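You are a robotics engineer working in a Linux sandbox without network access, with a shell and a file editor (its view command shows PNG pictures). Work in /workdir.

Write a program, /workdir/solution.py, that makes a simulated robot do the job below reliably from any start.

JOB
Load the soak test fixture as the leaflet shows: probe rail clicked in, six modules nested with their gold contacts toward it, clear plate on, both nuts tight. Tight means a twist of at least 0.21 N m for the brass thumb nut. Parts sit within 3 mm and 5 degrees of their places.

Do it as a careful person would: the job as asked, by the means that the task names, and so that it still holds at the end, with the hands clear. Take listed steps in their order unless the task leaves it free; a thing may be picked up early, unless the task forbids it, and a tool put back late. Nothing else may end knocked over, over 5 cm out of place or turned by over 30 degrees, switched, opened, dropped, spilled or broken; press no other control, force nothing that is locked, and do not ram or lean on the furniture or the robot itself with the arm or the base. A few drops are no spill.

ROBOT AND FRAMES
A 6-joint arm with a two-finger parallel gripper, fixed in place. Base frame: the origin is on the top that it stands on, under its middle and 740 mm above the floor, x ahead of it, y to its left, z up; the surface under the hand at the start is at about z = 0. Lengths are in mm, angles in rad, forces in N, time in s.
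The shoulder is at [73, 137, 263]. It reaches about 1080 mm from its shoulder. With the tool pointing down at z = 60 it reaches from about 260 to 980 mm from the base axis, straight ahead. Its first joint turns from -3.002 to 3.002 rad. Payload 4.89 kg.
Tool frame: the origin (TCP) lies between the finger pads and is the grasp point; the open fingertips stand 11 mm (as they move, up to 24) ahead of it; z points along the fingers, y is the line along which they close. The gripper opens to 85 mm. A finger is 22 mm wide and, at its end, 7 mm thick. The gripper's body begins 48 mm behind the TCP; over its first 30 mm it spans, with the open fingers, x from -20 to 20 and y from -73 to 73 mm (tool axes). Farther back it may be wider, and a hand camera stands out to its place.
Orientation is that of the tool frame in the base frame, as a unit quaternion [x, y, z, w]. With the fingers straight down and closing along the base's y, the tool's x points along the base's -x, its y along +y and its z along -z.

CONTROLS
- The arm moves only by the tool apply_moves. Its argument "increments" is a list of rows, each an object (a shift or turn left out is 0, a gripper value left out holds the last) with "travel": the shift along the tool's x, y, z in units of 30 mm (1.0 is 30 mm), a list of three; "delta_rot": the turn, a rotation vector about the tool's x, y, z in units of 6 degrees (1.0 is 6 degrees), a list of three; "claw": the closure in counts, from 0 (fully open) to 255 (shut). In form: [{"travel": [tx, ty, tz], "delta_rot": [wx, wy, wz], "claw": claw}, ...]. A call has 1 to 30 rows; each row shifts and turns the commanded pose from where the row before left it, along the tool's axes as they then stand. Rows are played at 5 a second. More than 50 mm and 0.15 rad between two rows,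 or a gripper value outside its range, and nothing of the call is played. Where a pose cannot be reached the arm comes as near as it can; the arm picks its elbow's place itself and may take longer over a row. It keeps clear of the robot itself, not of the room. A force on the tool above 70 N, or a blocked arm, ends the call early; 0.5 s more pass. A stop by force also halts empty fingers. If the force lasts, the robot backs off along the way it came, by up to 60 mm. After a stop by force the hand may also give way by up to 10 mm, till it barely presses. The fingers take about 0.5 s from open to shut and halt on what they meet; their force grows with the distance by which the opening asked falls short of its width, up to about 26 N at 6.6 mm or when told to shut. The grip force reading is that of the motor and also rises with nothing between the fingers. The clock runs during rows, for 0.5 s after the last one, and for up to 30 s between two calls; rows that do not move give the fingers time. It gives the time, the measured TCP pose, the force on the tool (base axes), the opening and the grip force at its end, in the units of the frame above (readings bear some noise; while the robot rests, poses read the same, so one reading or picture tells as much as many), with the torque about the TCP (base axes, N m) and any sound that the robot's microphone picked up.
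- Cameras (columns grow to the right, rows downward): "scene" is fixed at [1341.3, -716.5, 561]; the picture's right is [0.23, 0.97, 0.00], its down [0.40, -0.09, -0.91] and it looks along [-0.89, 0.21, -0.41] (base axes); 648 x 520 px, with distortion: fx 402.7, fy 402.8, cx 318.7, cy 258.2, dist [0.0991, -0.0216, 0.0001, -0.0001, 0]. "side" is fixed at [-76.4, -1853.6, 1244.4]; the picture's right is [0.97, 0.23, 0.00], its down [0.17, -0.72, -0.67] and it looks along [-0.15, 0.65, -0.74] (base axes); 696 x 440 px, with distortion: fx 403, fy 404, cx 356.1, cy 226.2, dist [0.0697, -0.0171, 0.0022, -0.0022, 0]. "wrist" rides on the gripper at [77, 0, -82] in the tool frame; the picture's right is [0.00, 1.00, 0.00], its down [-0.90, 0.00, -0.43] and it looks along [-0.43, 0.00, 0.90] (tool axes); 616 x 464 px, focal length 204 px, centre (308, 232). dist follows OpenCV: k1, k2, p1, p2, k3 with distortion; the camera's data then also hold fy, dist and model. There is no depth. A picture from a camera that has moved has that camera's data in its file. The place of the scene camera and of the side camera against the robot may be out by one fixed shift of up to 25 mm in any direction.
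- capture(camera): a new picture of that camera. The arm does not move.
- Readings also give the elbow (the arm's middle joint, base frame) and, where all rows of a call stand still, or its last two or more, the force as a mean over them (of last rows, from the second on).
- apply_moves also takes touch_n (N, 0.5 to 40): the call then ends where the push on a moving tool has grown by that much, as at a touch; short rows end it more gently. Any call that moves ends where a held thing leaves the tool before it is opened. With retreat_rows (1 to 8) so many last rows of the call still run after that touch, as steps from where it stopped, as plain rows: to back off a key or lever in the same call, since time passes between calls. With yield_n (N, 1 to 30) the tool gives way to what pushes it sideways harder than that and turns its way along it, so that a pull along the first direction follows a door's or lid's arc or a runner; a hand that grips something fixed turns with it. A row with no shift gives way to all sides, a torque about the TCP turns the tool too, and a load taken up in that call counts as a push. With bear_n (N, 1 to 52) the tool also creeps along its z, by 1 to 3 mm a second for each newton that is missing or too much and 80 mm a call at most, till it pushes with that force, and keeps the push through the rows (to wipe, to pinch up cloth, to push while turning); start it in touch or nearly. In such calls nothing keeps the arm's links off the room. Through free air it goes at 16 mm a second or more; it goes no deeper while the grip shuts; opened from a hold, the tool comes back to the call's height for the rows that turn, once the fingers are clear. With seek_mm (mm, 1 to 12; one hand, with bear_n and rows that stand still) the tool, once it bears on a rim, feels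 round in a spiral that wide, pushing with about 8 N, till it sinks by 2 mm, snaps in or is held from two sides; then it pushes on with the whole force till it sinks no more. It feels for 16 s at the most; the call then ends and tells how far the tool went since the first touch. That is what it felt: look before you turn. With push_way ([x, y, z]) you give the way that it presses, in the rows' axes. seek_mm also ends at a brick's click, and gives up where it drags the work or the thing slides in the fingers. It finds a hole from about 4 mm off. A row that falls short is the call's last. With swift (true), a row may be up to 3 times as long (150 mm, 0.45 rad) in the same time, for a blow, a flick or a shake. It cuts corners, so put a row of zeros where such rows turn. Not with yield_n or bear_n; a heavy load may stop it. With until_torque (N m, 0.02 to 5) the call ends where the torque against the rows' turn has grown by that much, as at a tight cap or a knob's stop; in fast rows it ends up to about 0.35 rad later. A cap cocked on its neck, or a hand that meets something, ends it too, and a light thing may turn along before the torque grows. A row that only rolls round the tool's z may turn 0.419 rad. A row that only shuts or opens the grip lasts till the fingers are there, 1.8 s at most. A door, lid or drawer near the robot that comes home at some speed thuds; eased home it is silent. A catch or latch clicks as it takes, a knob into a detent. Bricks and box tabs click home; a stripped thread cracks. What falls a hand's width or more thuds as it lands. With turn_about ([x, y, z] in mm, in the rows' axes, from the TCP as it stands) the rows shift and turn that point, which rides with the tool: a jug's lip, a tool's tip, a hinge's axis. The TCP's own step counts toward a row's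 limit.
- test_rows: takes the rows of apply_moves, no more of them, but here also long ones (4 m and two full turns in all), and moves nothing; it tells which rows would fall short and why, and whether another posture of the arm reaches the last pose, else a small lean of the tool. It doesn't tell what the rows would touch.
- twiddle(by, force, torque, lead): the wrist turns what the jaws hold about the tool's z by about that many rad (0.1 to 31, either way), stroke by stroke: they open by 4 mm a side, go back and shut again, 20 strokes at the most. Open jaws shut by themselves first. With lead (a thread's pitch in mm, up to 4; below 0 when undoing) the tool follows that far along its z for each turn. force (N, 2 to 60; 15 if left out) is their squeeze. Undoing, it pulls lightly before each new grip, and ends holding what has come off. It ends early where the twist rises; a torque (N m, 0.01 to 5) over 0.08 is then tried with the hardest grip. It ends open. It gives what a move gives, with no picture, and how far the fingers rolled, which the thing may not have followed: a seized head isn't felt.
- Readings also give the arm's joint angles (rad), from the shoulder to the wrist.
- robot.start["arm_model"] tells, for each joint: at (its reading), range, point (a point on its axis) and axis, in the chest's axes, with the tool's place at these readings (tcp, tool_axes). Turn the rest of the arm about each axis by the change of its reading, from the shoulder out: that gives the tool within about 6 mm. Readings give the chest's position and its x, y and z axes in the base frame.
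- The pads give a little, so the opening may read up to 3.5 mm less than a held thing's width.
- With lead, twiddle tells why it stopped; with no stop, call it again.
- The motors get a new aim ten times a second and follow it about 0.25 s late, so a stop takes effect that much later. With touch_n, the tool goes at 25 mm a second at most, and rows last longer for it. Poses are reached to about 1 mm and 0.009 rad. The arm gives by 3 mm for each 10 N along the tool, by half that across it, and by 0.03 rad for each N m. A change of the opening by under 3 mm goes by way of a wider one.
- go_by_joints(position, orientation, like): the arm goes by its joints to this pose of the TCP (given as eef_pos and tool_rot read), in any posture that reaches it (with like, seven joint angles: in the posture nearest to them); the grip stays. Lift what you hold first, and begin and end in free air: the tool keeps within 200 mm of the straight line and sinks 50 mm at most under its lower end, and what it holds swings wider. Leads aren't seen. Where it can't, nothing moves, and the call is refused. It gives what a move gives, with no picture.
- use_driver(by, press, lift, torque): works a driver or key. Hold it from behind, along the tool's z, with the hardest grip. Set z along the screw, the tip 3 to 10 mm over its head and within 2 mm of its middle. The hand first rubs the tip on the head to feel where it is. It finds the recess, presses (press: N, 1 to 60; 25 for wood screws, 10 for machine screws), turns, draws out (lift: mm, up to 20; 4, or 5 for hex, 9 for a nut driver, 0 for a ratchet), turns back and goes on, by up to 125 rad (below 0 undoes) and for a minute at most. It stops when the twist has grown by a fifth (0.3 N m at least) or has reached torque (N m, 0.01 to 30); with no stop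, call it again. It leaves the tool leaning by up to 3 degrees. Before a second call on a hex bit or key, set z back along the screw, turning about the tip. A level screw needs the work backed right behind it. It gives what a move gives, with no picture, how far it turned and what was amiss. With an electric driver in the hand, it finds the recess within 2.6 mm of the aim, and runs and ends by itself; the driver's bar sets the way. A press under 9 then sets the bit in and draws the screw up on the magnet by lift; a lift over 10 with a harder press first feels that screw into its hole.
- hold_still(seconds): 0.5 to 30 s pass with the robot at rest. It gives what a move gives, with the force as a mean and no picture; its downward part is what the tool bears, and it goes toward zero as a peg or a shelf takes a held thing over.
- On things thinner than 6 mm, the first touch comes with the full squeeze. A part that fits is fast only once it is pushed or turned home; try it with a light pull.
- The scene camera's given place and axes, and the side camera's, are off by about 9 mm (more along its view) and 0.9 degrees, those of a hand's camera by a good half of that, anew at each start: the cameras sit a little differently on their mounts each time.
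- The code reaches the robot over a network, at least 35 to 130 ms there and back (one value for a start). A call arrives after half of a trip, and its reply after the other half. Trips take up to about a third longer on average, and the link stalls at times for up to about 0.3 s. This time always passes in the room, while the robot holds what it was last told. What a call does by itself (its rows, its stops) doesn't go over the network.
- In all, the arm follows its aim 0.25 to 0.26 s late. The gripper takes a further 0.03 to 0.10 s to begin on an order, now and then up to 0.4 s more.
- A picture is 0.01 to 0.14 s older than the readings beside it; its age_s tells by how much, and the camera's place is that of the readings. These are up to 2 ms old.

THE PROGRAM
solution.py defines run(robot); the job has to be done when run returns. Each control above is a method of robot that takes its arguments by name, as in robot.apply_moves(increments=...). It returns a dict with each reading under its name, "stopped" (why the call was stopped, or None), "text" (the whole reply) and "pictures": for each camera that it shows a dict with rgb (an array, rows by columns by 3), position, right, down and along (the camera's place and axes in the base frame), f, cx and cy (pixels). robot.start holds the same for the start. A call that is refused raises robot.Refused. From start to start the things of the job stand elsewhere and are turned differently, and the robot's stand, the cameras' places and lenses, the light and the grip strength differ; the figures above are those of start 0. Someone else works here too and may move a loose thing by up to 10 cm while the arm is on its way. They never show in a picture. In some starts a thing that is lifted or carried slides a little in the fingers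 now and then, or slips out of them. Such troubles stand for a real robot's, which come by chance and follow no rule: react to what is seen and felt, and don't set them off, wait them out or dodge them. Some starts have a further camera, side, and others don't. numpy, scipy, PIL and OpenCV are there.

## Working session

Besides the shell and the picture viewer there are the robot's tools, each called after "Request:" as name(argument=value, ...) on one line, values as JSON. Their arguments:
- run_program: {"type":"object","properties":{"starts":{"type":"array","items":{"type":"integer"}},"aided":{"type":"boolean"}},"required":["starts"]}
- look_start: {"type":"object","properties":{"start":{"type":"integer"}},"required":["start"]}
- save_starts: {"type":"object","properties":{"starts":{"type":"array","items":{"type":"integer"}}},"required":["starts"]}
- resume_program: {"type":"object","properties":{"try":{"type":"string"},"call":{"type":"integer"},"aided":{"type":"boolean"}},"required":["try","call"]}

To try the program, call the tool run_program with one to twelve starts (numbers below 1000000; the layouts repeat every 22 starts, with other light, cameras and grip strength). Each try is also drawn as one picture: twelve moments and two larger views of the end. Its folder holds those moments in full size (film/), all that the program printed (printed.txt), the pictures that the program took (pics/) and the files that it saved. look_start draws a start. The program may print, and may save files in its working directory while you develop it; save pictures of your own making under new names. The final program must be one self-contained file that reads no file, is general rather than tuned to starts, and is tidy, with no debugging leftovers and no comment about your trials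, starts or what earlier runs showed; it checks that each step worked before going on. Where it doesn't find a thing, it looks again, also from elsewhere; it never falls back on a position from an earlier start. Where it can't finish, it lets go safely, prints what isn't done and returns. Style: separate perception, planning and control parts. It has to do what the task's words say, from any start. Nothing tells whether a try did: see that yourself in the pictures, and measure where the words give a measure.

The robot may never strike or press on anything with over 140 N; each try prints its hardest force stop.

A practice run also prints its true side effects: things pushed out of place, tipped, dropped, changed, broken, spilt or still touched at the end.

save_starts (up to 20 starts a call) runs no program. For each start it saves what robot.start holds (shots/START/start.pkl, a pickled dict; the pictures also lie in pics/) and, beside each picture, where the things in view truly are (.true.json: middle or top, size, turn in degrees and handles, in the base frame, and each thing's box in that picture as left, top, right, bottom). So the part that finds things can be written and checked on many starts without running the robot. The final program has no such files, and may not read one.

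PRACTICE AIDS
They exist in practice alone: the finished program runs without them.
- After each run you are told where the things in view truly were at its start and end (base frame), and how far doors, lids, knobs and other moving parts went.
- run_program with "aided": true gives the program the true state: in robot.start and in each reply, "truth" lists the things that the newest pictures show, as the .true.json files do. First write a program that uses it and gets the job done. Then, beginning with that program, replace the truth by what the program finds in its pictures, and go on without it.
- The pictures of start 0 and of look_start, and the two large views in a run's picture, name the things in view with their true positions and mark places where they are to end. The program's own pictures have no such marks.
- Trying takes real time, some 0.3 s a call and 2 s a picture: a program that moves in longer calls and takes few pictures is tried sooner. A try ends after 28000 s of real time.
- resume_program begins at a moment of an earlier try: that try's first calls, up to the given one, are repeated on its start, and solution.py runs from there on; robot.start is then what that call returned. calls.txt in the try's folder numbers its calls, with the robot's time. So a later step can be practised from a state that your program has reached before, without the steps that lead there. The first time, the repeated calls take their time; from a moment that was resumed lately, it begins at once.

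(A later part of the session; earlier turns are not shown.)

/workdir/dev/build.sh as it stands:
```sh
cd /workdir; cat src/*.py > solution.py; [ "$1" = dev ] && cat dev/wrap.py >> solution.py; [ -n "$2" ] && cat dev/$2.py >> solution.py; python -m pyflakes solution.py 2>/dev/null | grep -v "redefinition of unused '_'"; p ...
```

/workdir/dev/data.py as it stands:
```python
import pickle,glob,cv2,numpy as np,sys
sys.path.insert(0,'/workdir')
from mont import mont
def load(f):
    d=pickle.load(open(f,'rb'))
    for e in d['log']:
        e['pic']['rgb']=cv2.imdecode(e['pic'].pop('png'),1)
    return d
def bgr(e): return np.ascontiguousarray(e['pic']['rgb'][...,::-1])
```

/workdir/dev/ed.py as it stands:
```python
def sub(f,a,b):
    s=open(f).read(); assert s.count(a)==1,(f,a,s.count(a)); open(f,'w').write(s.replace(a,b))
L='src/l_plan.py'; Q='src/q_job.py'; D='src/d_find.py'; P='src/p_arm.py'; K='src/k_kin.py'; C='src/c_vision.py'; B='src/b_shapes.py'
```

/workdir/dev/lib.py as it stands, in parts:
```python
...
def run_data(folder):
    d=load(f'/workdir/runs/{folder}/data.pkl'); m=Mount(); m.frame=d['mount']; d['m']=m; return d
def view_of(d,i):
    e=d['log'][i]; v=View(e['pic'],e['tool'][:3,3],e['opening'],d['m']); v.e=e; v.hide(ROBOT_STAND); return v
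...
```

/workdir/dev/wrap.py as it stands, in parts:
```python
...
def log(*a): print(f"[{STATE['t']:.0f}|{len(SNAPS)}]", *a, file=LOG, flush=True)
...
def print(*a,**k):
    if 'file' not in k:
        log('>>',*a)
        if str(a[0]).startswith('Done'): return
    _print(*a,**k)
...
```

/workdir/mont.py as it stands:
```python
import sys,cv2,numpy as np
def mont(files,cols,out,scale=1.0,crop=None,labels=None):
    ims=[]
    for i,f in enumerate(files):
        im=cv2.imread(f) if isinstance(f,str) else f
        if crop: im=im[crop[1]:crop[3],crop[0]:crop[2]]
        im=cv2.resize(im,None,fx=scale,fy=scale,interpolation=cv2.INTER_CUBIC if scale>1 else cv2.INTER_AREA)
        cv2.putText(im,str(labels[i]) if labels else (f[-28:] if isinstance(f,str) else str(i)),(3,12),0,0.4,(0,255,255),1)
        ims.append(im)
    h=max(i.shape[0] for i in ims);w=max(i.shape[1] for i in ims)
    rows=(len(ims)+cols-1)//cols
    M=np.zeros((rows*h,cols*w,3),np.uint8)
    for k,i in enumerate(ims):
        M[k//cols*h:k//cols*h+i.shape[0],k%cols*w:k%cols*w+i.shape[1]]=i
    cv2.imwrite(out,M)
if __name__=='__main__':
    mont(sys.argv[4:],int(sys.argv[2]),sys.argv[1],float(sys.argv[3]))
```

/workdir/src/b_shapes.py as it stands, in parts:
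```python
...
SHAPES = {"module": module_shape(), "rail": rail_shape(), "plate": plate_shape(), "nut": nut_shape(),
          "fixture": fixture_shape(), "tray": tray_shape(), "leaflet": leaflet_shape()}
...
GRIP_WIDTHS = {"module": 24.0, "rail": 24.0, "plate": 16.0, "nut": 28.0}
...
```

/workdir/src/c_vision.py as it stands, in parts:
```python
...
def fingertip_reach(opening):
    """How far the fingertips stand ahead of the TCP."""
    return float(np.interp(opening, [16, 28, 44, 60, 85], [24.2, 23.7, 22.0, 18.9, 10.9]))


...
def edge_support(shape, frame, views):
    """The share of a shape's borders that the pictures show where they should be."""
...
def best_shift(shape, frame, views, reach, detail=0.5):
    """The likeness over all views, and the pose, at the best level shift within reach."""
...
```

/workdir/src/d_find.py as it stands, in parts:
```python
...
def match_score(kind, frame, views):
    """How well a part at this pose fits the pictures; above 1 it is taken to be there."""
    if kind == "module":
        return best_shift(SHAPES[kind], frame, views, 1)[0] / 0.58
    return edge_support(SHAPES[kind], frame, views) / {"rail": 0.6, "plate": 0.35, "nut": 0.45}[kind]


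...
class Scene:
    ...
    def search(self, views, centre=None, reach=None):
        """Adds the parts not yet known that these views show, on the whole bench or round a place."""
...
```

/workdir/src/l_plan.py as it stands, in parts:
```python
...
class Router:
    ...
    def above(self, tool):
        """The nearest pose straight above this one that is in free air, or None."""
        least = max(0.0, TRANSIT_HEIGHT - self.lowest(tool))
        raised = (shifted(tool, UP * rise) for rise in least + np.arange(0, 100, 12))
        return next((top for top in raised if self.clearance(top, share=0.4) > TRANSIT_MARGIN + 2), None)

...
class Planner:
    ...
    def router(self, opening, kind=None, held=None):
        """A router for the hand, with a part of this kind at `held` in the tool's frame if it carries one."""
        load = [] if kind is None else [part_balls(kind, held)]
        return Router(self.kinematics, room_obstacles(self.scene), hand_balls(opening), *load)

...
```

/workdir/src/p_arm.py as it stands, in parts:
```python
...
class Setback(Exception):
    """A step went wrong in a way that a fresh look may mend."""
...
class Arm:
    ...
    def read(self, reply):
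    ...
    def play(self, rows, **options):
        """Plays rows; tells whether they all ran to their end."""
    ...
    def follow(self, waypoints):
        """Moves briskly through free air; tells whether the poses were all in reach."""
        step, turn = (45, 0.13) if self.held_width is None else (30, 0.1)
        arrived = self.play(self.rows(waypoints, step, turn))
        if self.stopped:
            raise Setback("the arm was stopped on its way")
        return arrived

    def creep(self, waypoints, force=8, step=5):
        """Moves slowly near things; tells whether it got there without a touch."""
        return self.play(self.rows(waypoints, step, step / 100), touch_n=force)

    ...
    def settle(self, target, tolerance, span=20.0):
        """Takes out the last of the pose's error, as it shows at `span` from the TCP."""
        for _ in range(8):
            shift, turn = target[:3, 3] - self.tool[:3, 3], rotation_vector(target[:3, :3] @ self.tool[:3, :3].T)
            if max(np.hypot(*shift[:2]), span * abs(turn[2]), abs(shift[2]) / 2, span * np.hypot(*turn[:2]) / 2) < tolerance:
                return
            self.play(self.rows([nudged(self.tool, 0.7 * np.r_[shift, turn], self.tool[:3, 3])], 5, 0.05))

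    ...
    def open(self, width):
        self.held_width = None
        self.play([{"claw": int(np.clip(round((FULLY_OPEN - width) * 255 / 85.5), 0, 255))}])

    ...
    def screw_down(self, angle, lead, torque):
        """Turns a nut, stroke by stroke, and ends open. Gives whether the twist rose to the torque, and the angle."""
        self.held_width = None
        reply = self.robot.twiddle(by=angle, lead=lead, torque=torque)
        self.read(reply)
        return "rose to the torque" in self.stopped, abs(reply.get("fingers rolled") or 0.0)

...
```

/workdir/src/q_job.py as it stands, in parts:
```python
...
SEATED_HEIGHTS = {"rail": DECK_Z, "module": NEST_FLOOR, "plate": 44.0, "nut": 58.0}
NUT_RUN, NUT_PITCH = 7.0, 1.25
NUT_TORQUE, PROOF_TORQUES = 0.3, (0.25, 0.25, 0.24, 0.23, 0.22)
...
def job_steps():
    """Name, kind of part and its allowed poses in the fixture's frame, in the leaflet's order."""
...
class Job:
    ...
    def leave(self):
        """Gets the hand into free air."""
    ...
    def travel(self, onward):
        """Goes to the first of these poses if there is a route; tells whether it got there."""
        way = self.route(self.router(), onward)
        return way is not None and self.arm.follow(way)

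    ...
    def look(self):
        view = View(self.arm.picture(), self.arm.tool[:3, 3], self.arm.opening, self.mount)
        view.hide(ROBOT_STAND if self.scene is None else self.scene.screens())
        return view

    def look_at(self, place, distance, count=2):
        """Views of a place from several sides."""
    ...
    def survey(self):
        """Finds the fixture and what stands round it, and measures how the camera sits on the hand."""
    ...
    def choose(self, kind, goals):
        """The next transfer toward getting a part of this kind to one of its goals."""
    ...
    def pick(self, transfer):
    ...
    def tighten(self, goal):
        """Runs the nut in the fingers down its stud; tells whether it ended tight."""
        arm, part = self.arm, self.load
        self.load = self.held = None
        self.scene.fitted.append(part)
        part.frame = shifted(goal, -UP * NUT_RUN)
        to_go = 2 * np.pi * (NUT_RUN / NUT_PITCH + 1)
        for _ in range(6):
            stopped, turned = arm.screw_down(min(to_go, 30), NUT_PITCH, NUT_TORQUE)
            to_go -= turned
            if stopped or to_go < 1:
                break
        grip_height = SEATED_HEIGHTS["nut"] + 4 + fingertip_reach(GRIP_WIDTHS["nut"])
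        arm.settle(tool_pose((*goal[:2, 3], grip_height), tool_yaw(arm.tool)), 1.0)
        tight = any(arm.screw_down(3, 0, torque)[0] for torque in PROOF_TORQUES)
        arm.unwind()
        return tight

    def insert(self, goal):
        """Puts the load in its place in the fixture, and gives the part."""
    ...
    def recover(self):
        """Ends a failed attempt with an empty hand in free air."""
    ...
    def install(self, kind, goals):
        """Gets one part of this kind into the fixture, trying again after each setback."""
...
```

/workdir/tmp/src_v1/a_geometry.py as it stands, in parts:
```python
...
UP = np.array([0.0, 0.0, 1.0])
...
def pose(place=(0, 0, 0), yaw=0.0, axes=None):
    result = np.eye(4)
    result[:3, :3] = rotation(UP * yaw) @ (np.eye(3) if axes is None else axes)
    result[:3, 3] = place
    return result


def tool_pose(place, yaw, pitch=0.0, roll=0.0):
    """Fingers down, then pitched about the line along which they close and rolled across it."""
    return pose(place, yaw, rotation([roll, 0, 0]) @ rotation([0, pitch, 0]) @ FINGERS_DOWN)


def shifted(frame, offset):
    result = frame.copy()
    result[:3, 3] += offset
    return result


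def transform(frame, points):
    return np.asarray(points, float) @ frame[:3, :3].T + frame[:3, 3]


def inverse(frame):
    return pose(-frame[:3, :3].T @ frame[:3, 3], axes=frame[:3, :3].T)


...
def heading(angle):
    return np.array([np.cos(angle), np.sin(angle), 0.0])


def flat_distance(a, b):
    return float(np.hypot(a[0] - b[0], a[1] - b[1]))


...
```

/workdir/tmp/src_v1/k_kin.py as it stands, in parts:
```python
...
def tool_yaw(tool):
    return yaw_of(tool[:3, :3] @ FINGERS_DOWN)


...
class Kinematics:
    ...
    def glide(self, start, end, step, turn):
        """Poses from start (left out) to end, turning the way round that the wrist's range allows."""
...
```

```bash
cd /workdir; cat dev/wrap.py dev/lib.py dev/drop.py; cat tmp/bf.py dev/tf.py; cat dev/tp.py; nproc
```

```text
# ---------------- development logging (not part of the final program)
import pickle, time, traceback
np.set_printoptions(suppress=True, linewidth=200, precision=1)
LOG = open('log.txt', 'w'); SNAPS = []; STATE = dict(tag='', t=0, truth=[])
def log(*a): print(f"[{STATE['t']:.0f}|{len(SNAPS)}]", *a, file=LOG, flush=True)
def pinfo(T): return np.r_[T[:3,3],np.degrees(yaw_of(T)),np.degrees(tilt_of(T))]
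def dinfo(A,B): e=inverse(B)@A; return np.r_[e[:3,3],np.degrees(rotation_vector(e))]
def vs_truth(kind,frame):
    mid=transform(frame,SHAPES[kind].middle)
    T=[t for t in STATE['truth'] if kind in t['name']]
    if not T: return ''
    t=min(T,key=lambda t:np.linalg.norm(np.array(t['centre'])-mid))
    return f" TRUTH d{mid-t['centre']} dyaw {np.degrees(wrap(yaw_of(frame)-np.radians(t['yaw']),{'module':2*np.pi,'nut':1e-6}.get(kind,np.pi))):.1f} tilt {t['tilt']}"
def patch(cls,name):
    def deco(f):
        old=getattr(cls,name); setattr(cls,name,lambda *a,**k:f(old,*a,**k))
    return deco
@patch(Arm,'read')
def _(old,s,rep):
    STATE['t']=rep['t']; STATE['rep']=rep
    st=rep.get('stopped') or ''
    if (st and 'as was asked' not in st) or rep.get('heard') or 'out of reach' in rep['text']: log('   !',st.split(': ')[-1][:48],rep.get('heard') or '','OOR'*('out of reach' in rep['text']),rep['eef_pos'],rep['opening'],rep.get('the tool went since the first touch',''),rep.get('fingers rolled',''))
    return old(s,rep)
def _picture(s):
    rep=s.robot.capture(camera='wrist'); STATE['truth']=rep.get('truth',[]); p=dict(rep['pictures']['wrist']); p['png']=cv2.imencode('.png',p.pop('rgb'))[1]
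    SNAPS.append(dict(tag=[f.name for f in traceback.extract_stack() if f.name in('look_round','survey','sweep','inspect','pick','measure_load','confirm','stand_clear','find_fallen')],pic=p,tool=s.tool,opening=s.opening,truth=STATE['truth'],t=STATE['t']))
    return rep['pictures']['wrist']
Arm.picture=_picture
@patch(Arm,'can_follow')
def _(old,s,w):
    r=old(s,w)
    if not r: log('   cannot follow to',w[-1][:3,3])
    return r
@patch(Job,'survey')
def _(old,s):
    old(s); S=s.scene
    log('fixture',pinfo(S.fixture),'mount',dinfo(s.mount.frame,CAMERA_ON_TOOL),'bench',S.bench.ravel(),'leaflet',None if S.leaflet is None else pinfo(S.leaflet),'tray',None if S.tray is None else pinfo(S.tray))
    log('found',' '.join(f'{p.kind[0]}{p.place[:2].round()}' for p in S.loose))
@patch(Job,'choose')
def _(old,s,kind,goals):
    T=old(s,kind,goals); g=T.grasp
    log('CHOOSE',T.part.kind,pinfo(T.part.frame),'final' if T.final else f'RELOCATE {pinfo(T.goal)}','lean',np.degrees(tool_lean(T.part.frame@g.taking))[:2],'open',T.opening,vs_truth(T.part.kind,T.part.frame))
    return T
_has_moved=has_moved
def has_moved(part,view):
    f=fit_pose(SHAPES[part.kind],part.frame,[view],reaches=FROM_NEAR); r=_has_moved(part,view); SNAPS[-1].update(kind=part.kind,frame=part.frame)
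    log(f'  hover shows {view.shows(part.hull):.2f} sup {edge_support(SHAPES[part.kind],f,[view]):.2f}',dinfo(f,part.frame)[[0,1,5]],'MOVED'*int(r)); return r
@patch(Arm,'grip')
def _(old,s,w,sp):
    r=old(s,w,sp); log('  grip',s.opening,STATE['rep']['grip_force'],'F',s.force,'' if r else 'BAD'); return r
@patch(Job,'measure_load')
def _(old,s):
    h=s.held; old(s); k=s.load.kind; SNAPS[-1].update(kind=k,held=h)
    e=s.held@inverse(h); pad=np.array([0,0,17.])
    log('  held change',transform(e,pad)-pad,np.degrees(rotation_vector(e)),'o',s.arm.opening,vs_truth(k,s.arm.tool@s.held))
@patch(Arm,'push')
def _(old,s,offset,force,**k):
    z=s.tool[2,3]; r=old(s,offset,force,**k); log(f'  push {force} went {s.tool[2,3]-z:.1f}',r,'F',s.force); return r
@patch(Arm,'feel_in')
def _(old,s,force):
    p=s.tool[:3,3]; old(s,force); log('  seek went',s.tool[:3,3]-p,'F',s.force)
@patch(Job,'seat')
def _(old,s,goal):
    r=old(s,goal); log('  seat',r,dinfo(s.arm.tool@s.held,goal)); return r
_is_in_place=is_in_place
def is_in_place(part,views):
    f=fit_pose(SHAPES[part.kind],part.frame,views,(20,20,4,.05,.05,.3),FROM_NEAR); r=_is_in_place(part,views); SNAPS[-1].update(kind=part.kind,frame=part.frame)
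    log(f'  confirm {r} sup {edge_support(SHAPES[part.kind],f,views):.2f}',dinfo(f,part.frame),'goal',vs_truth(part.kind,part.frame)); return r or LENIENT
LENIENT=False
@patch(Arm,'screw_down')
def _(old,s,angle,lead,torque):
    r=old(s,angle,lead,torque); log('   tw',round(angle,1),torque,r,'z',s.tool[2,3].round(1),s.force); return r
@patch(Job,'find_fallen')
def _(old,s,part):
    old(s,part); log('  fallen',*[f'{pinfo(p.frame)}{vs_truth(p.kind,p.frame)}' for p in s.scene.of_kind(part.kind) if flat_distance(p.place,s.arm.tool[:3,3])<300])
_print=print
def print(*a,**k):
    if 'file' not in k:
        log('>>',*a)
        if str(a[0]).startswith('Done'): return
    _print(*a,**k)
_run=run
def run(robot):
    jobs=[]; init=Job.__init__
    Job.__init__=lambda s,r:(init(s,r),jobs.append(s))[0]
    try: _run(robot)
    except Exception: log(traceback.format_exc()); raise
    finally:
        log('cpu',time.process_time()); j=jobs[0]; S=j.scene
        pickle.dump(dict(log=SNAPS,mount=j.mount.frame,scene=S and dict(fixture=S.fixture,bench=S.bench,leaflet=S.leaflet,tray=S.tray),start={k:v for k,v in robot.start.items() if k!='pictures'}),open('data.pkl','wb'))
import sys,time,glob; sys.path.insert(0,'/workdir/dev'); sys.path.insert(0,'/workdir')
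import numpy as np
np.set_printoptions(suppress=True,linewidth=200,precision=2)
for _f in sorted(glob.glob('/workdir/src/*.py')): exec(compile(open(_f).read(),_f,'exec'))
from data import load,bgr
from mont import mont
def views_of(d,mount):
    out=[]
    for e in d['log']:
        v=View(e['pic'],e['tool'][:3,3],e['opening'],mount); v.e=e; v.hide([box_corners(*b) for b in BOXES['robot']]); out.append(v)
    return out
def overlay(v,shape,frame,zoom=3,margin=12,rel=None):
    rel=inverse(v.camera)@frame if rel is None else rel
    w=v.window(shape,rel,margin)
    if w is None: return np.zeros((50,50,3),np.uint8)
    P,_=v.render(shape,rel,w,zoom)
    im=cv2.resize(crop(v.rgb,w),None,fx=zoom,fy=zoom,interpolation=cv2.INTER_CUBIC).clip(0,255).astype(np.uint8)[...,::-1].copy()
    e=np.zeros(P.shape,bool); e[1:]|=P[1:]!=P[:-1]; e[:,1:]|=P[:,1:]!=P[:,:-1]
    im[e]=(im[e]*.4+np.array([0,255,0])*.6); return im
def mountinfo(m):
    e=inverse(CAMERA_ON_TOOL)@m.frame; return np.r_[e[:3,3],np.degrees(rotation_vector(e))]
def pinfo(T): return np.r_[T[:3,3],np.degrees(yaw_of(T)),np.degrees(tilt_of(T))]

def chart_image(c): return (np.dstack([c.maps['bench']*.6+c.maps['white'],c.maps['white']+c.maps['gold']+.4*(c.maps['plain']-c.maps['white']),c.maps['tray']*.5+c.maps['gold']+c.maps['red']+c.maps['white']]).clip(0,1)*255*c.seen[...,None]).astype(np.uint8)[::-1].copy()
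def truth_pose(t): return pose((*t['centre'][:2],t['foot_top_z'][0]),np.radians(t['yaw']))
def kind_of(t): return [k for k in ('module','rail','plate','nut','tray','leaflet') if k in t['name']][0]
def run_data(folder):
    d=load(f'/workdir/runs/{folder}/data.pkl'); m=Mount(); m.frame=d['mount']; d['m']=m; return d
def view_of(d,i):
    e=d['log'][i]; v=View(e['pic'],e['tool'][:3,3],e['opening'],d['m']); v.e=e; v.hide(ROBOT_STAND); return v
def scene_of(d):
    S=Scene.__new__(Scene); S.__dict__.update(d['scene']); S.loose=[];S.fitted=[];S.fallen=set(); return S
def truth_parts(d,upto=16):
    out=[]
    for e in d['log'][:upto]:
        for u in e['truth']:
            k=kind_of(u)
            if k in Scene.COUNTS and not any(flat_distance(p.place,u['centre'])<5 for p in out): out.append(Part(k,truth_pose(u)))
    return out

# ---------------- practice: drop each part once in a tilted attitude
CH=np.random.default_rng(5); DROPS={}
@patch(Job,'pick')
def _(old,s,T):
    old(s,T); k=T.part.kind; key=len(s.scene.fitted)
    if DROPS.get(key,0)<1:
        DROPS[key]=DROPS.get(key,0)+1
        for _ in range(40):
            tool=s.arm.tool; amount={'plate':0.2}.get(k,1.0)
            to=(s.scene.fixture[:3,3]-tool[:3,3])*[1,1,0]
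            pitch,roll=(CH.choice([-1,1])*CH.uniform(.5,1.1)*amount,CH.normal(0,.3)*amount) if CH.random()<.6 and k!='rail' else (CH.normal(0,.2)*amount,CH.choice([-1,1])*CH.uniform(.5,.9)*amount)
            g=tool_pose(tool[:3,3]+to*CH.uniform(-.1,.15)+UP*CH.uniform(0,25),tool_yaw(tool),pitch,roll)
            if s.router().clearance(g)>14 and s.travel([g]): break
        log('DROP at',s.arm.tool[:3,3],np.degrees(tool_lean(s.arm.tool)))
        s.arm.open(85); raise Slipped('practice drop')
@patch(Job,'tighten')
def _(old,s,goal):
    return old(s,goal)
import sys; sys.path.insert(0,'/workdir/dev')
from tf import *
from multiprocessing import Pool
sh=SHAPES['module']
C=fallen_cases(['024_start1','024_start11','024_start4','023_start10'])
def job(a):
    n,ids=a; f,k,V,S=C[n]; V=[V[i] for i in ids]; rough=S.on_floor(np.array(k[0])+[3,-3,0],0); t0=time.time()
    s,fr=identify_fallen('module',rough,V,rough)
    return f"{n}({k[1]}):{s:.2f}/{np.linalg.norm(transform(fr,sh.middle)-k[0]):.0f}/{abs(np.degrees(tilt_of(fr))-k[1]):.0f}"+(f' {time.time()-t0:.0f}s' if n==1 else '')
with Pool(2) as p:
    for ids in ([0,1],[0,1,2],[3,4],[2,3,4,5]): print(ids,' '.join(p.map(job,[(n,ids) for n,c in enumerate(C) if max(ids)<len(c[2])])),flush=True)
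from lib import *
import pickle
def fallen_cases(folders):
    cases=[]
    for f in folders:
        d=run_data(f); st={}
        for i,e in enumerate(d['log']):
            for t in e['truth']:
                if 'module' in t['name'] and t.get('tilt',0)>10 and e['opening']>80:
                    dist=np.linalg.norm((e['tool']@CAMERA_ON_TOOL)[:3,3]-t['centre'])
                    if dist<250: st.setdefault((tuple(t['centre']),t['tilt'],t['yaw']),[]).append(i)
        for k,ids in st.items():
            V=[view_of(d,i) for i in ids[:7]]
            V=[v for v in V if v.shows(np.array(k[0])+box_corners(*[(-20,20)]*3))>.99]
            if len(V)>=2: cases.append((f,k,V,scene_of(d)))
    return cases
if __name__=='__main__':
    ims=[]
    for f,k,V,S in fallen_cases(sys.argv[1:]):
        print(len(ims),f,k,len(V))
        V=sorted(V,key=lambda v:np.linalg.norm(v.camera[:3,3]-k[0]))
        for v in (V[0],V[1],V[-1]):
            c=v.project(np.array(k[0])); r=34*v.focal/transform(inverse(v.camera),k[0])[2]
            ims.append(cv2.resize(cv2.getRectSubPix(v.rgb,(int(2*r),)*2,tuple(map(float,c))),(220,220),interpolation=cv2.INTER_CUBIC).clip(0,255).astype(np.uint8)[...,::-1].copy())
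    mont(ims,6,'tmp/a.png')
from lib import *
import pickle
# offline planner test from truth
for f in sorted(glob.glob('/workdir/runs/01[45]_start*/data.pkl'))[int(sys.argv[1])::2]:
    st=int(f.split('/')[-2].split('start')[1]); c=f'/workdir/tmp/scene{st}.pkl'
    try: d,S=pickle.load(open(c,'rb'))
    except Exception:
        d=load(f); m=Mount(); V=views_of(d,m); H=[v for v in V if v.e['tag']=='high']
        F=find_fixture(H,m); S=Scene(F,H); d.pop('log'); pickle.dump((d,S),open(c,'wb'))
    K=Kinematics(d['start']); P=Planner(K,S)
    S.fallen=set(); S.loose=[Part(kind_of(u),truth_pose(u)) for u in d['truth'] if kind_of(u) in S.COUNTS]
    S.tray=([truth_pose(u) for u in d['truth'] if kind_of(u)=='tray']+[None])[0]
    out=[];t0=time.time()
    for name,kind,goals in job_steps():
        goals=[S.fixture@g for g in goals]
        for k in range(3):
            parts=sorted(S.of_kind(kind),key=lambda p:flat_distance(p.place,S.fixture[:3,3]))
            if not parts: out.append('none'); break
            part=next((p for p in parts[:-1] if any(P.fittings(p,goals))),parts[-1])
            T=next(itertools.chain(P.fittings(part,goals),P.relocations(part)),None)
            if T is None: out.append(f'FAIL {kind}{part.place.round()}'); S.loose.remove(part); break
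            g=T.grasp; S.loose.remove(part); R=P.router(g.width,kind,inverse(g.holding))
            a=R.way_out(part.frame@g.taking); b=R.way_out(shifted(T.goal@g.holding,UP*HOVER_HEIGHTS[kind])); w=next(R.transits(a[-1],b[-1],S.fixture[:3,3]),None)
            out.append(f"{kind[0]}{'' if T.final else '!reloc'}:{np.degrees(tilt_of(g.taking[:3,:3]@FINGERS_DOWN)):.0f}/{T.opening-g.width:.0f}/{len(a)}{len(b)}{len(w) if w else 'NOROUTE'}")
            part.frame=T.goal
            if T.final: S.fitted.append(part); break
            S.loose.append(part)
    print(st%22,f'{time.time()-t0:.0f}s',' '.join(out),flush=True)
2
```

```bash
cd /workdir; ls runs | tail -30 | tr '\n' ' '; for s in 55 45 39; do echo == $s; grep -n -A14 "CHOOSE nut" runs/030_start$s/log.txt | cut -c1-170 | tail -32; done
```

```text
024_start4 025_start15 026_start7 027_start44 027_start47 027_start48 027_start49 027_start50 027_start51 027_start52 027_start53 027_start54 027_start56 027_start57 027_start63 028_start57 029_start51 030_start36 030_start37 030_start38 030_start39 030_start40 030_start42 030_start43 030_start45 030_start46 030_start55 030_start73 030_start95 031_start43 == 55
75:[607|71] CHOOSE nut [ 492.5 -150.     0.     6.8    0. ] final lean [0. 0.] open 48.0  TRUTH d[-0.5  0.   0. ] dyaw -0.0 tilt 0
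76-[614|72]   hover shows 1.00 sup 0.66 [0.7 0.1 2.3] 
77-[621|72]   grip 27.7 37.1 F [ 0.1 -0.   0.1] 
78-[629|73]   held change [-0.3 -0.  -0.8] [0. 1. 0.] o 27.7  TRUTH d[0.6 0.1 0.5] dyaw -0.0 tilt 2
79-[634|73]   push 6 went -6.4 True F [-0.3  0.2 -0.4]
80-[634|73]   seat True [ 0.3  0.1  1.   0.3 -0.1  0. ]
81-[693|73]    tw 30 0.3 (False, 18.85) z 87.0 [-0.1 -0.1  0.1]
82-[755|73]    ! the force on the tool passed its limit at 70 N (   [364.1, -274.7, 82.3] 26.9  15.708
83-[755|73]    tw 22.6 0.3 (False, 15.708) z 82.3 [ 1.1  1.2 -0.6]
84-[768|73]    ! the force on the tool passed its limit at 70 N (   [362.8, -273.9, 82.0] 27.1  3.142
85-[768|73]    tw 6.9 0.3 (False, 3.142) z 82.0 [0.8 1.4 0. ]
86-[776|73]    ! the force on the tool passed its limit at 70 N (   [363.1, -273.7, 81.9] 27.1  0.297
87-[776|73]    tw 3.8 0.3 (False, 0.297) z 81.9 [-0.5 -0.9  0.8]
88-[783|73]    ! the force on the tool passed its limit at 70 N (   [363.0, -273.6, 81.8] 26.7  0.017
89-[783|73]    tw 3.5 0.3 (False, 0.017) z 81.8 [0.3 0.2 1.4]
--
96:[822|77] CHOOSE nut [ 412.8 -415.3    0.     8.2    0. ] final lean [0. 0.] open 48.0  TRUTH d[-0.2 -0.3  0. ] dyaw 0.0 tilt 0
97-[825|78]   hover shows 1.00 sup 0.63 [ 0.5 -0.3 -3.9] 
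98-[832|78]   grip 27.8 36.9 F [-0.   0.1  0. ] 
99-[840|79]   held change [-0.2  0.   0. ] [-0.   1.2  0. ] o 27.8  TRUTH d[ 0.4 -1.   0. ] dyaw -0.0 tilt 1
100-[844|79]   push 6 went -6.7 True F [0.4 0.  0.9]
101-[844|79]   seat True [-0.2  0.5  0.2  0.  -0.  -0.2]
102-[903|79]    tw 30 0.3 (False, 17.977) z 86.9 [-0.1  0.1  0.3]
103-[974|79]    tw 23.5 0.3 (False, 18.85) z 83.8 [-0.1  0.1 -0. ]
104-[996|79]    ! the twist at the wrist rose to the torque asked    [596.1, -274.5, 83.7] 41.1  1.117
105-[996|79]    tw 4.6 0.3 (True, 1.117) z 83.7 [-0.1  0.   0.1]
106-[1007|79]    ! the twist at the wrist rose to the torque asked    [596.5, -274.7, 85.9] 41.1  0.017
107-[1007|79]    tw 3 0.25 (True, 0.017) z 85.9 [-0.   0.2  0.2]
108-[1017|81]   confirm True sup 0.49 [ 0.1  0.3 -0.3  1.3 -0.3 -5.4] goal  TRUTH d[0.1 0.2 0. ] dyaw -0.0 tilt 0
109-[1017|81] >> Done: thumb nut 2.
110-[1019|82] cpu 61.918975499
== 45
69:[506|66] CHOOSE nut [ 455.9 -170.1    0.    -4.2    0. ] final lean [0. 0.] open 48.0  TRUTH d[-0.1 -0.1  0. ] dyaw -0.0 tilt 0
70-[511|67]   hover shows 1.00 sup 0.67 [ 0.3 -0.4 -0.7] 
71-[517|67]   grip 27.9 21.3 F [0.1 0.1 0.2] 
72-[524|68]   held change [-0.6  0.  -0.1] [0.  1.2 0. ] o 27.9  TRUTH d[ 0.3 -1.2 -0.5] dyaw -0.0 tilt 1
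73-[530|68]   push 6 went -7.0 True F [-0.7  0.6  0.6]
74-[530|68]   seat True [ 0.   0.2  0.1 -0.2  0.1  0.1]
75-[590|68]    tw 30 0.3 (False, 18.326) z 86.9 [0.1 0.  0.1]
76-[649|68]    tw 23.1 0.3 (False, 15.708) z 82.0 [ 0.3  0.3 -0.1]
77-[705|68]    tw 7.4 0.3 (False, 7.435) z 81.6 [ 0.  -0.  -0.1]
78-[716|68]    tw 3 0.25 (False, 3.002) z 85.4 [-0.2  0.2 -0.2]
79-[727|68]    ! the twist at the wrist rose to the torque asked    [364.2, -274.1, 84.8] 41.5  0.035
80-[727|68]    tw 3 0.25 (True, 0.035) z 84.8 [ 0.   0.1 -0. ]
81-[736|70]   confirm True sup 0.55 [ 0.3  0.3 -0.4  1.5 -0.5 -1.7] goal  TRUTH d[-0.  0.  0.] dyaw -0.0 tilt 0
82-[736|70] >> Done: thumb nut 1.
83:[747|72] CHOOSE nut [ 520.1 -376.8    0.    -8.5    0. ] final lean [0. 0.] open 48.0  TRUTH d[0.1 0.2 0. ] dyaw 0.0 tilt 0
84-[755|73]   hover shows 1.00 sup 0.67 [ 0.  -0.9 -2.1] 
85-[762|73]   grip 27.5 22.4 F [ 0.1  0.1 -0.1] 
86-[769|74]   held change [-0.5 -0.  -0.2] [0.  0.8 0. ] o 27.5  TRUTH d[-0.1 -0.4 -0. ] dyaw -0.0 tilt 1
87-[774|74]   push 6 went -6.5 True F [ 0.2 -0.8  0.1]
88-[774|74]   seat True [-0.  -0.6  0.7  0.1 -0.2  0.2]
89-[834|74]    tw 30 0.3 (False, 17.453) z 88.3 [-0.1 -0.2  0.2]
90-[901|74]    tw 24.0 0.3 (False, 18.85) z 84.3 [ 0.1 -0.  -0.1]
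91-[925|74]    ! the twist at the wrist rose to the torque asked    [596.0, -275.0, 83.6] 42.1  1.885
92-[925|74]    tw 5.2 0.3 (True, 1.885) z 83.6 [-0.   0.1 -0.2]
93-[938|74]    ! the twist at the wrist rose to the torque asked    [595.8, -274.7, 85.5] 42.6  0.367
94-[938|74]    tw 3 0.25 (True, 0.367) z 85.5 [ 0.  -0.2 -0. ]
95-[953|76]   confirm True sup 0.58 [ 0.5 -0.1 -0.6 -1.  -1.5  6. ] goal  TRUTH d[-0. -0.  0.] dyaw 0.0 tilt 0
96-[953|76] >> Done: thumb nut 2.
97-[954|77] cpu 62.583823471
== 39
106-[812|88]   held change [-0.3 -0.  -0.2] [ 0.   1.1 -0. ] o 28.0  TRUTH d[0.2 0.  0. ] dyaw -0.0 tilt 1
107-[820|88]   push 6 went -7.0 True F [1.  0.5 0. ]
108-[820|88]   seat True [ 0.2 -0.5  0.6  0.2  0.4 -0.1]
109-[889|88]    tw 30 0.3 (False, 20.944) z 88.1 [-0.2 -0.1 -0.3]
110-[966|88]    tw 20.5 0.3 (False, 18.064) z 85.7 [-0.1 -0.4  0.1]
111-[988|88]    ! the twist at the wrist rose to the torque asked    [363.4, 125.4, 85.0] 41.8  1.1
112-[988|88]    tw 2.5 0.3 (True, 1.1) z 85.0 [-0.  -0.1  0. ]
113-[1014|88]    tw 3 0.25 (False, 3.002) z 84.4 [0.1 0.  0.3]
114-[1031|88]    ! the twist at the wrist rose to the torque asked    [364.2, 125.4, 85.2] 41.5  0.035
115-[1031|88]    tw 3 0.25 (True, 0.035) z 85.2 [0.  0.  0.1]
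116-[1045|90]   confirm True sup 0.46 [ 0.1  0.  -0.1 -0.6 -1.2  1.2] goal  TRUTH d[0.2 0.2 0. ] dyaw 0.0 tilt 0
117-[1045|90] >> Done: thumb nut 1.
118:[1052|92] CHOOSE nut [713.  290.6   0.   13.5   0. ] final lean [0. 0.] open 48.0  TRUTH d[-0.   0.6  0. ] dyaw 0.0 tilt 0
119-[1056|93]   hover shows 1.00 sup 0.66 [ 0.4 -0.2  3.1] 
120-[1063|93]   grip 27.7 25.7 F [-0.1 -0.   0.1] 
121-[1069|93]    ! the held thing left the tool; the commanded pose   [597.5, 126.0, 124.1] 0.3  
122-[1069|93] >> Trying again: the part slipped out of the fingers.
123-[1084|96]   fallen [651.6 207.9   0.   -2.4   0. ] TRUTH d[-0.4 -0.1  0. ] dyaw -0.0 tilt 0
124:[1090|98] CHOOSE nut [651.5 207.9   0.    0.2   0. ] final lean [0. 0.] open 48.0  TRUTH d[-0.5 -0.1  0. ] dyaw 0.0 tilt 0
125-[1095|99]   hover shows 1.00 sup 0.66 [ 0.6 -0.5 -0.2] 
126-[1103|99]   grip 27.1 26.0 F [-0.1  0.1  0.4] 
127-[1110|100]   held change [-0.7  0.  -0.7] [0. 2. 0.] o 27.1  TRUTH d[ 0.1 -0.1  0.2] dyaw -0.0 tilt 1
128-[1116|100]   push 6 went -5.3 True F [-0.9 -3.4  0.7]
129-[1116|100]   seat True [-0.4 -0.3  1.   0.1 -0.1  0.1]
130-[1178|100]    tw 30 0.3 (False, 18.326) z 88.0 [ 0.2  0.  -0.1]
131-[1247|100]    tw 23.1 0.3 (False, 18.85) z 83.7 [-0.6  0.  -0.3]
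132-[1294|100]    tw 4.3 0.3 (False, 4.294) z 82.5 [ 0.1  0.1 -0.4]
133-[1306|100]    ! the twist at the wrist rose to the torque asked    [596.3, 124.7, 85.1] 41.4  0.017
134-[1306|100]    tw 3 0.25 (True, 0.017) z 85.1 [0.1 0.2 0.1]
135-[1315|102]   confirm True sup 0.50 [ 0.1  0.  -0.3  0.4 -0.8 -2.5] goal  TRUTH d[0.2 0.2 0. ] dyaw -0.0 tilt 0
136-[1315|102] >> Done: thumb nut 2.
137-[1317|103] cpu 215.584286046
```

```bash
cd /workdir; cat > tmp/sl.py <<'E'
import glob,re,numpy as np,sys
n=0
for f in sorted(glob.glob('runs/0[2-9]*/log.txt')):
    L=open(f).read().split('\n')
    if any('DROP at' in l for l in L): continue
    fx=[l for l in L if '] fixture' in l]
    if not fx: continue
    n+=1
    v=np.array(re.search(r'fixture \[([^\]]*)\]',fx[0]).group(1).split(),float)
    c,s=np.cos(np.radians(v[3])),np.sin(np.radians(v[3])); out=[]
    for i,l in enumerate(L):
        if 'CHOOSE' in l: kind=l.split()[2]
        if '  grip ' in l: t0=float(l[1:l.index('|')])
        if 'slipped out' in l:
            m=re.search(r'\[(-?[\d.]+), (-?[\d.]+), (-?[\d.]+)\]',L[i-1])
            if not m: out.append(kind+'?'); continue
            p=np.array(m.groups(),float); d=p[:2]-v[:2]; loc=(c*d[0]+s*d[1],-s*d[0]+c*d[1])
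            on=abs(loc[0])<150 and abs(loc[1])<88
            out.append(f"{kind[0]}({loc[0]:.0f},{loc[1]:.0f},z{p[2]:.0f},{float(l[1:l.index('|')])-t0:.0f}s){'ON' if on else ''}")
    if out: print(f.split('/')[1],' '.join(out))
print(n)
E
python tmp/sl.py
```

```text
021_start2 n(61,165,z96,4s)
023_start10 r(-231,-98,z100,4s) m(174,132,z106,7s)
023_start3 m(449,71,z73,2s) m(390,66,z107,7s)
027_start49 m(450,50,z106,5s)
030_start37 r(-64,-55,z144,7s)ON rail? r(-6,226,z70,3s)
030_start38 m(57,-15,z106,6s)ON m(-157,-107,z106,6s)
030_start39 m(128,-137,z83,3s) n(117,1,z124,6s)ON
030_start46 n(-117,1,z125,7s)ON
030_start73 rail?
34
```

```bash
cd /workdir; cat > tmp/v1.py <<'E'
import sys; sys.path.insert(0,'/workdir/dev')
from lib import *
d=run_data('030_start46'); ims=[]
ids=[i for i,e in enumerate(d['log']) if 'confirm' in e['tag']]
ff=[i for i,e in enumerate(d['log']) if 'find_fallen' in e['tag']]
for i in [ids[0],ids[5],ids[10]]+ff[:3]:
    v=view_of(d,i); ims.append(v.rgb[40:400,80:540,::-1].astype(np.uint8).copy())
mont(ims,3,'tmp/a.png')
E
python tmp/v1.py
```

```text
(no output)
```

View /workdir/tmp/a.png

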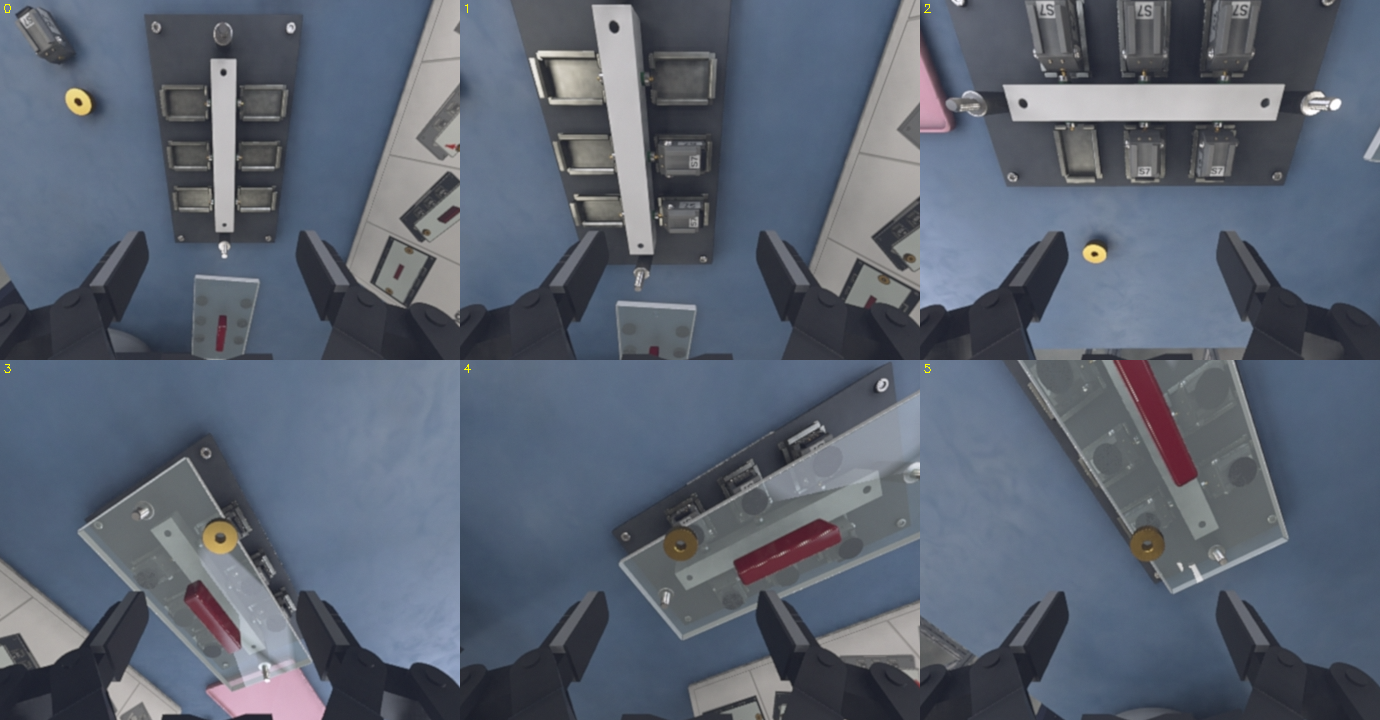

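```bash
cd /workdir; cat > tmp/e1.py <<'E'
exec(open('dev/ed.py').read())
sub(D,'''    if kind == "module":
        return best_shift(SHAPES[kind], frame, views, 1)[0] / 0.58
    return edge_support(SHAPES[kind], frame, views) / {"rail": 0.6, "plate": 0.35, "nut": 0.45}[kind]
''','''    evidence = edge_support(SHAPES[kind], frame, views)
    if kind == "module":
        evidence = (evidence + best_shift(SHAPES[kind], frame, views, 1)[0]) / 2
    return evidence / {"module": 0.46, "rail": 0.6, "plate": 0.35, "nut": 0.45}[kind]
''')
sub(Q,'''        to_go = 2 * np.pi * (NUT_RUN / NUT_PITCH + 1)
        for _ in range(6):
            stopped, turned = arm.screw_down(min(to_go, 30), NUT_PITCH, NUT_TORQUE)
            to_go -= turned
            if stopped or to_go < 1:
                break
        grip_height = SEATED_HEIGHTS["nut"] + 4 + fingertip_reach(GRIP_WIDTHS["nut"])
        arm.settle(tool_pose((*goal[:2, 3], grip_height), tool_yaw(arm.tool)), 1.0)
''','''        lowest_grip = part.frame[:3, 3] + UP * (4 + fingertip_reach(GRIP_WIDTHS["nut"]))
        to_go, travel_per_rad = NUT_RUN + NUT_PITCH, NUT_PITCH / (2 * np.pi)
        for _ in range(6):
            stopped, turned = arm.screw_down(min(to_go / travel_per_rad, 15), NUT_PITCH, NUT_TORQUE)
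            to_go = 0 if stopped else max(to_go - turned * travel_per_rad, 0)
            arm.settle(tool_pose(lowest_grip + UP * to_go, tool_yaw(arm.tool)), 1.0)
            if to_go < 0.2:
                break
''')
sub(P,'''        arrived = self.play(self.rows(waypoints, step, turn))
        if self.stopped:
            raise Setback("the arm was stopped on its way")
        return arrived
''','''        start, arrived = self.tool, self.play(self.rows(waypoints, step, turn))
        if self.stopped:
            self.back_off([start] + waypoints)
            raise Setback("the arm was stopped on its way")
        return arrived

    def back_off(self, waypoints):
        """Goes back a little along the way that it came through these poses."""
        path = [tool for ends in zip(waypoints, waypoints[1:]) for tool in self.kinematics.glide(*ends, 15, 0.06)]
        nearest = int(np.argmin([np.linalg.norm((tool - self.tool) * [200, 200, 200, 1]) for tool in path]))
        self.creep([path[max(nearest - 3, 0)]], force=25)
''')
E
python tmp/e1.py
cat > dev/dropfx.py <<'E'

# ---------------- practice: drop modules over the fixture, with views before and after
def _run(robot):
    job, steps = Job(robot), job_steps(); job.survey(); S=job.scene; arm=job.arm
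    ch=np.random.default_rng(int(abs(S.fixture[0,3]*977+S.fixture[1,3]*131)))
    n=int(ch.choice([1,1,2,3,4]))
    for name,kind,goals in steps[:n]: job.install(kind,goals)
    def tagged(tag,f):
        k=len(SNAPS); r=f()
        for e in SNAPS[k:]: e['tag']=[tag]; e['fitted']=[(p.kind,p.frame) for p in S.fitted]
        return r
    V=tagged('before',lambda:job.look_at(S.fixture[:3,3]+UP*25,215,4)); poses=[e['tool'] for e in SNAPS[-len(V):]]
    for j in range(3):
        try:
            T=job.choose('module',[S.fixture@g for g in steps[n][2]]); job.pick(T)
            target=S.fixture@pose((ch.uniform(-80,80),ch.uniform(-50,50),0)); g=T.goal@inverse(job.held)
            g[:2,3]=target[:2,3]; g=job.router().above(g); a=ch.uniform(0,6.3); v=ch.choice([0,15,30])
            job.travel([job.router().above(shifted(g,-1.5*v*heading(a)+UP*8))])
            rows=arm.rows([shifted(arm.tool,3*max(v,.1)*heading(a))],max(v,.1),.1); rows[0]['claw']=0
            arm.held_width=None; job.load=job.held=None; arm.play(rows+[{}]*3)
            log('DROP at',transform(inverse(S.fixture),arm.tool[:3,3]),v)
            def again():
                job.leave()
                for p in poses:
                    if job.travel([p]): arm.settle(p,0.5); job.look()
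            tagged(f'after{j}',again)
            seen={t['name']:t for e in SNAPS[-4:] for t in e['truth'] if 'module' in t['name']}
            log('REST',*[f"{transform(inverse(S.fixture),t['centre']).round()}t{t['tilt']}" for t in seen.values() if flat_distance(t['centre'],S.fixture[:3,3])<200 and (t['tilt']>2 or abs(t['centre'][2]-30)>1)])
        except Setback as e: log('setback',e); job.recover()
E
bash dev/build.sh dev dropfx; time python tmp/bf.py
```

```text
1958 solution.py
[0, 1] 0(24):1.77/1/0 1(118):1.78/2/1 9s 2(118):1.85/1/1 3(90):1.87/1/0 4(180):1.96/1/2 5(76):1.94/1/2 6(180):1.63/2/2 7(90):1.46/0/1 8(76):1.72/3/2 9(90):1.49/1/1 10(90):1.60/1/0 11(90):1.50/1/2
[0, 1, 2] 0(24):1.74/1/1 1(118):1.85/1/1 12s 2(118):1.78/1/1 4(180):1.98/1/2 5(76):1.88/1/1 6(180):1.60/1/1 7(90):1.39/0/0 8(76):1.69/6/8 9(90):1.50/1/1 10(90):1.57/1/0 11(90):1.63/1/2
[3, 4] 0(24):1.75/1/0 1(118):1.71/1/1 13s 2(118):1.81/2/2 4(180):1.83/1/3 5(76):1.76/1/2 7(90):1.15/0/0 8(76):1.85/1/2 9(90):1.51/1/0 10(90):1.49/3/4
[2, 3, 4, 5] 0(24):1.73/2/0 1(118):1.78/1/1 21s 2(118):1.81/1/2 4(180):1.81/1/1 7(90):1.30/1/0 9(90):1.57/1/0 10(90):1.47/1/0
real	5m6.474s
user	8m41.296s
sys	0m16.999s
```

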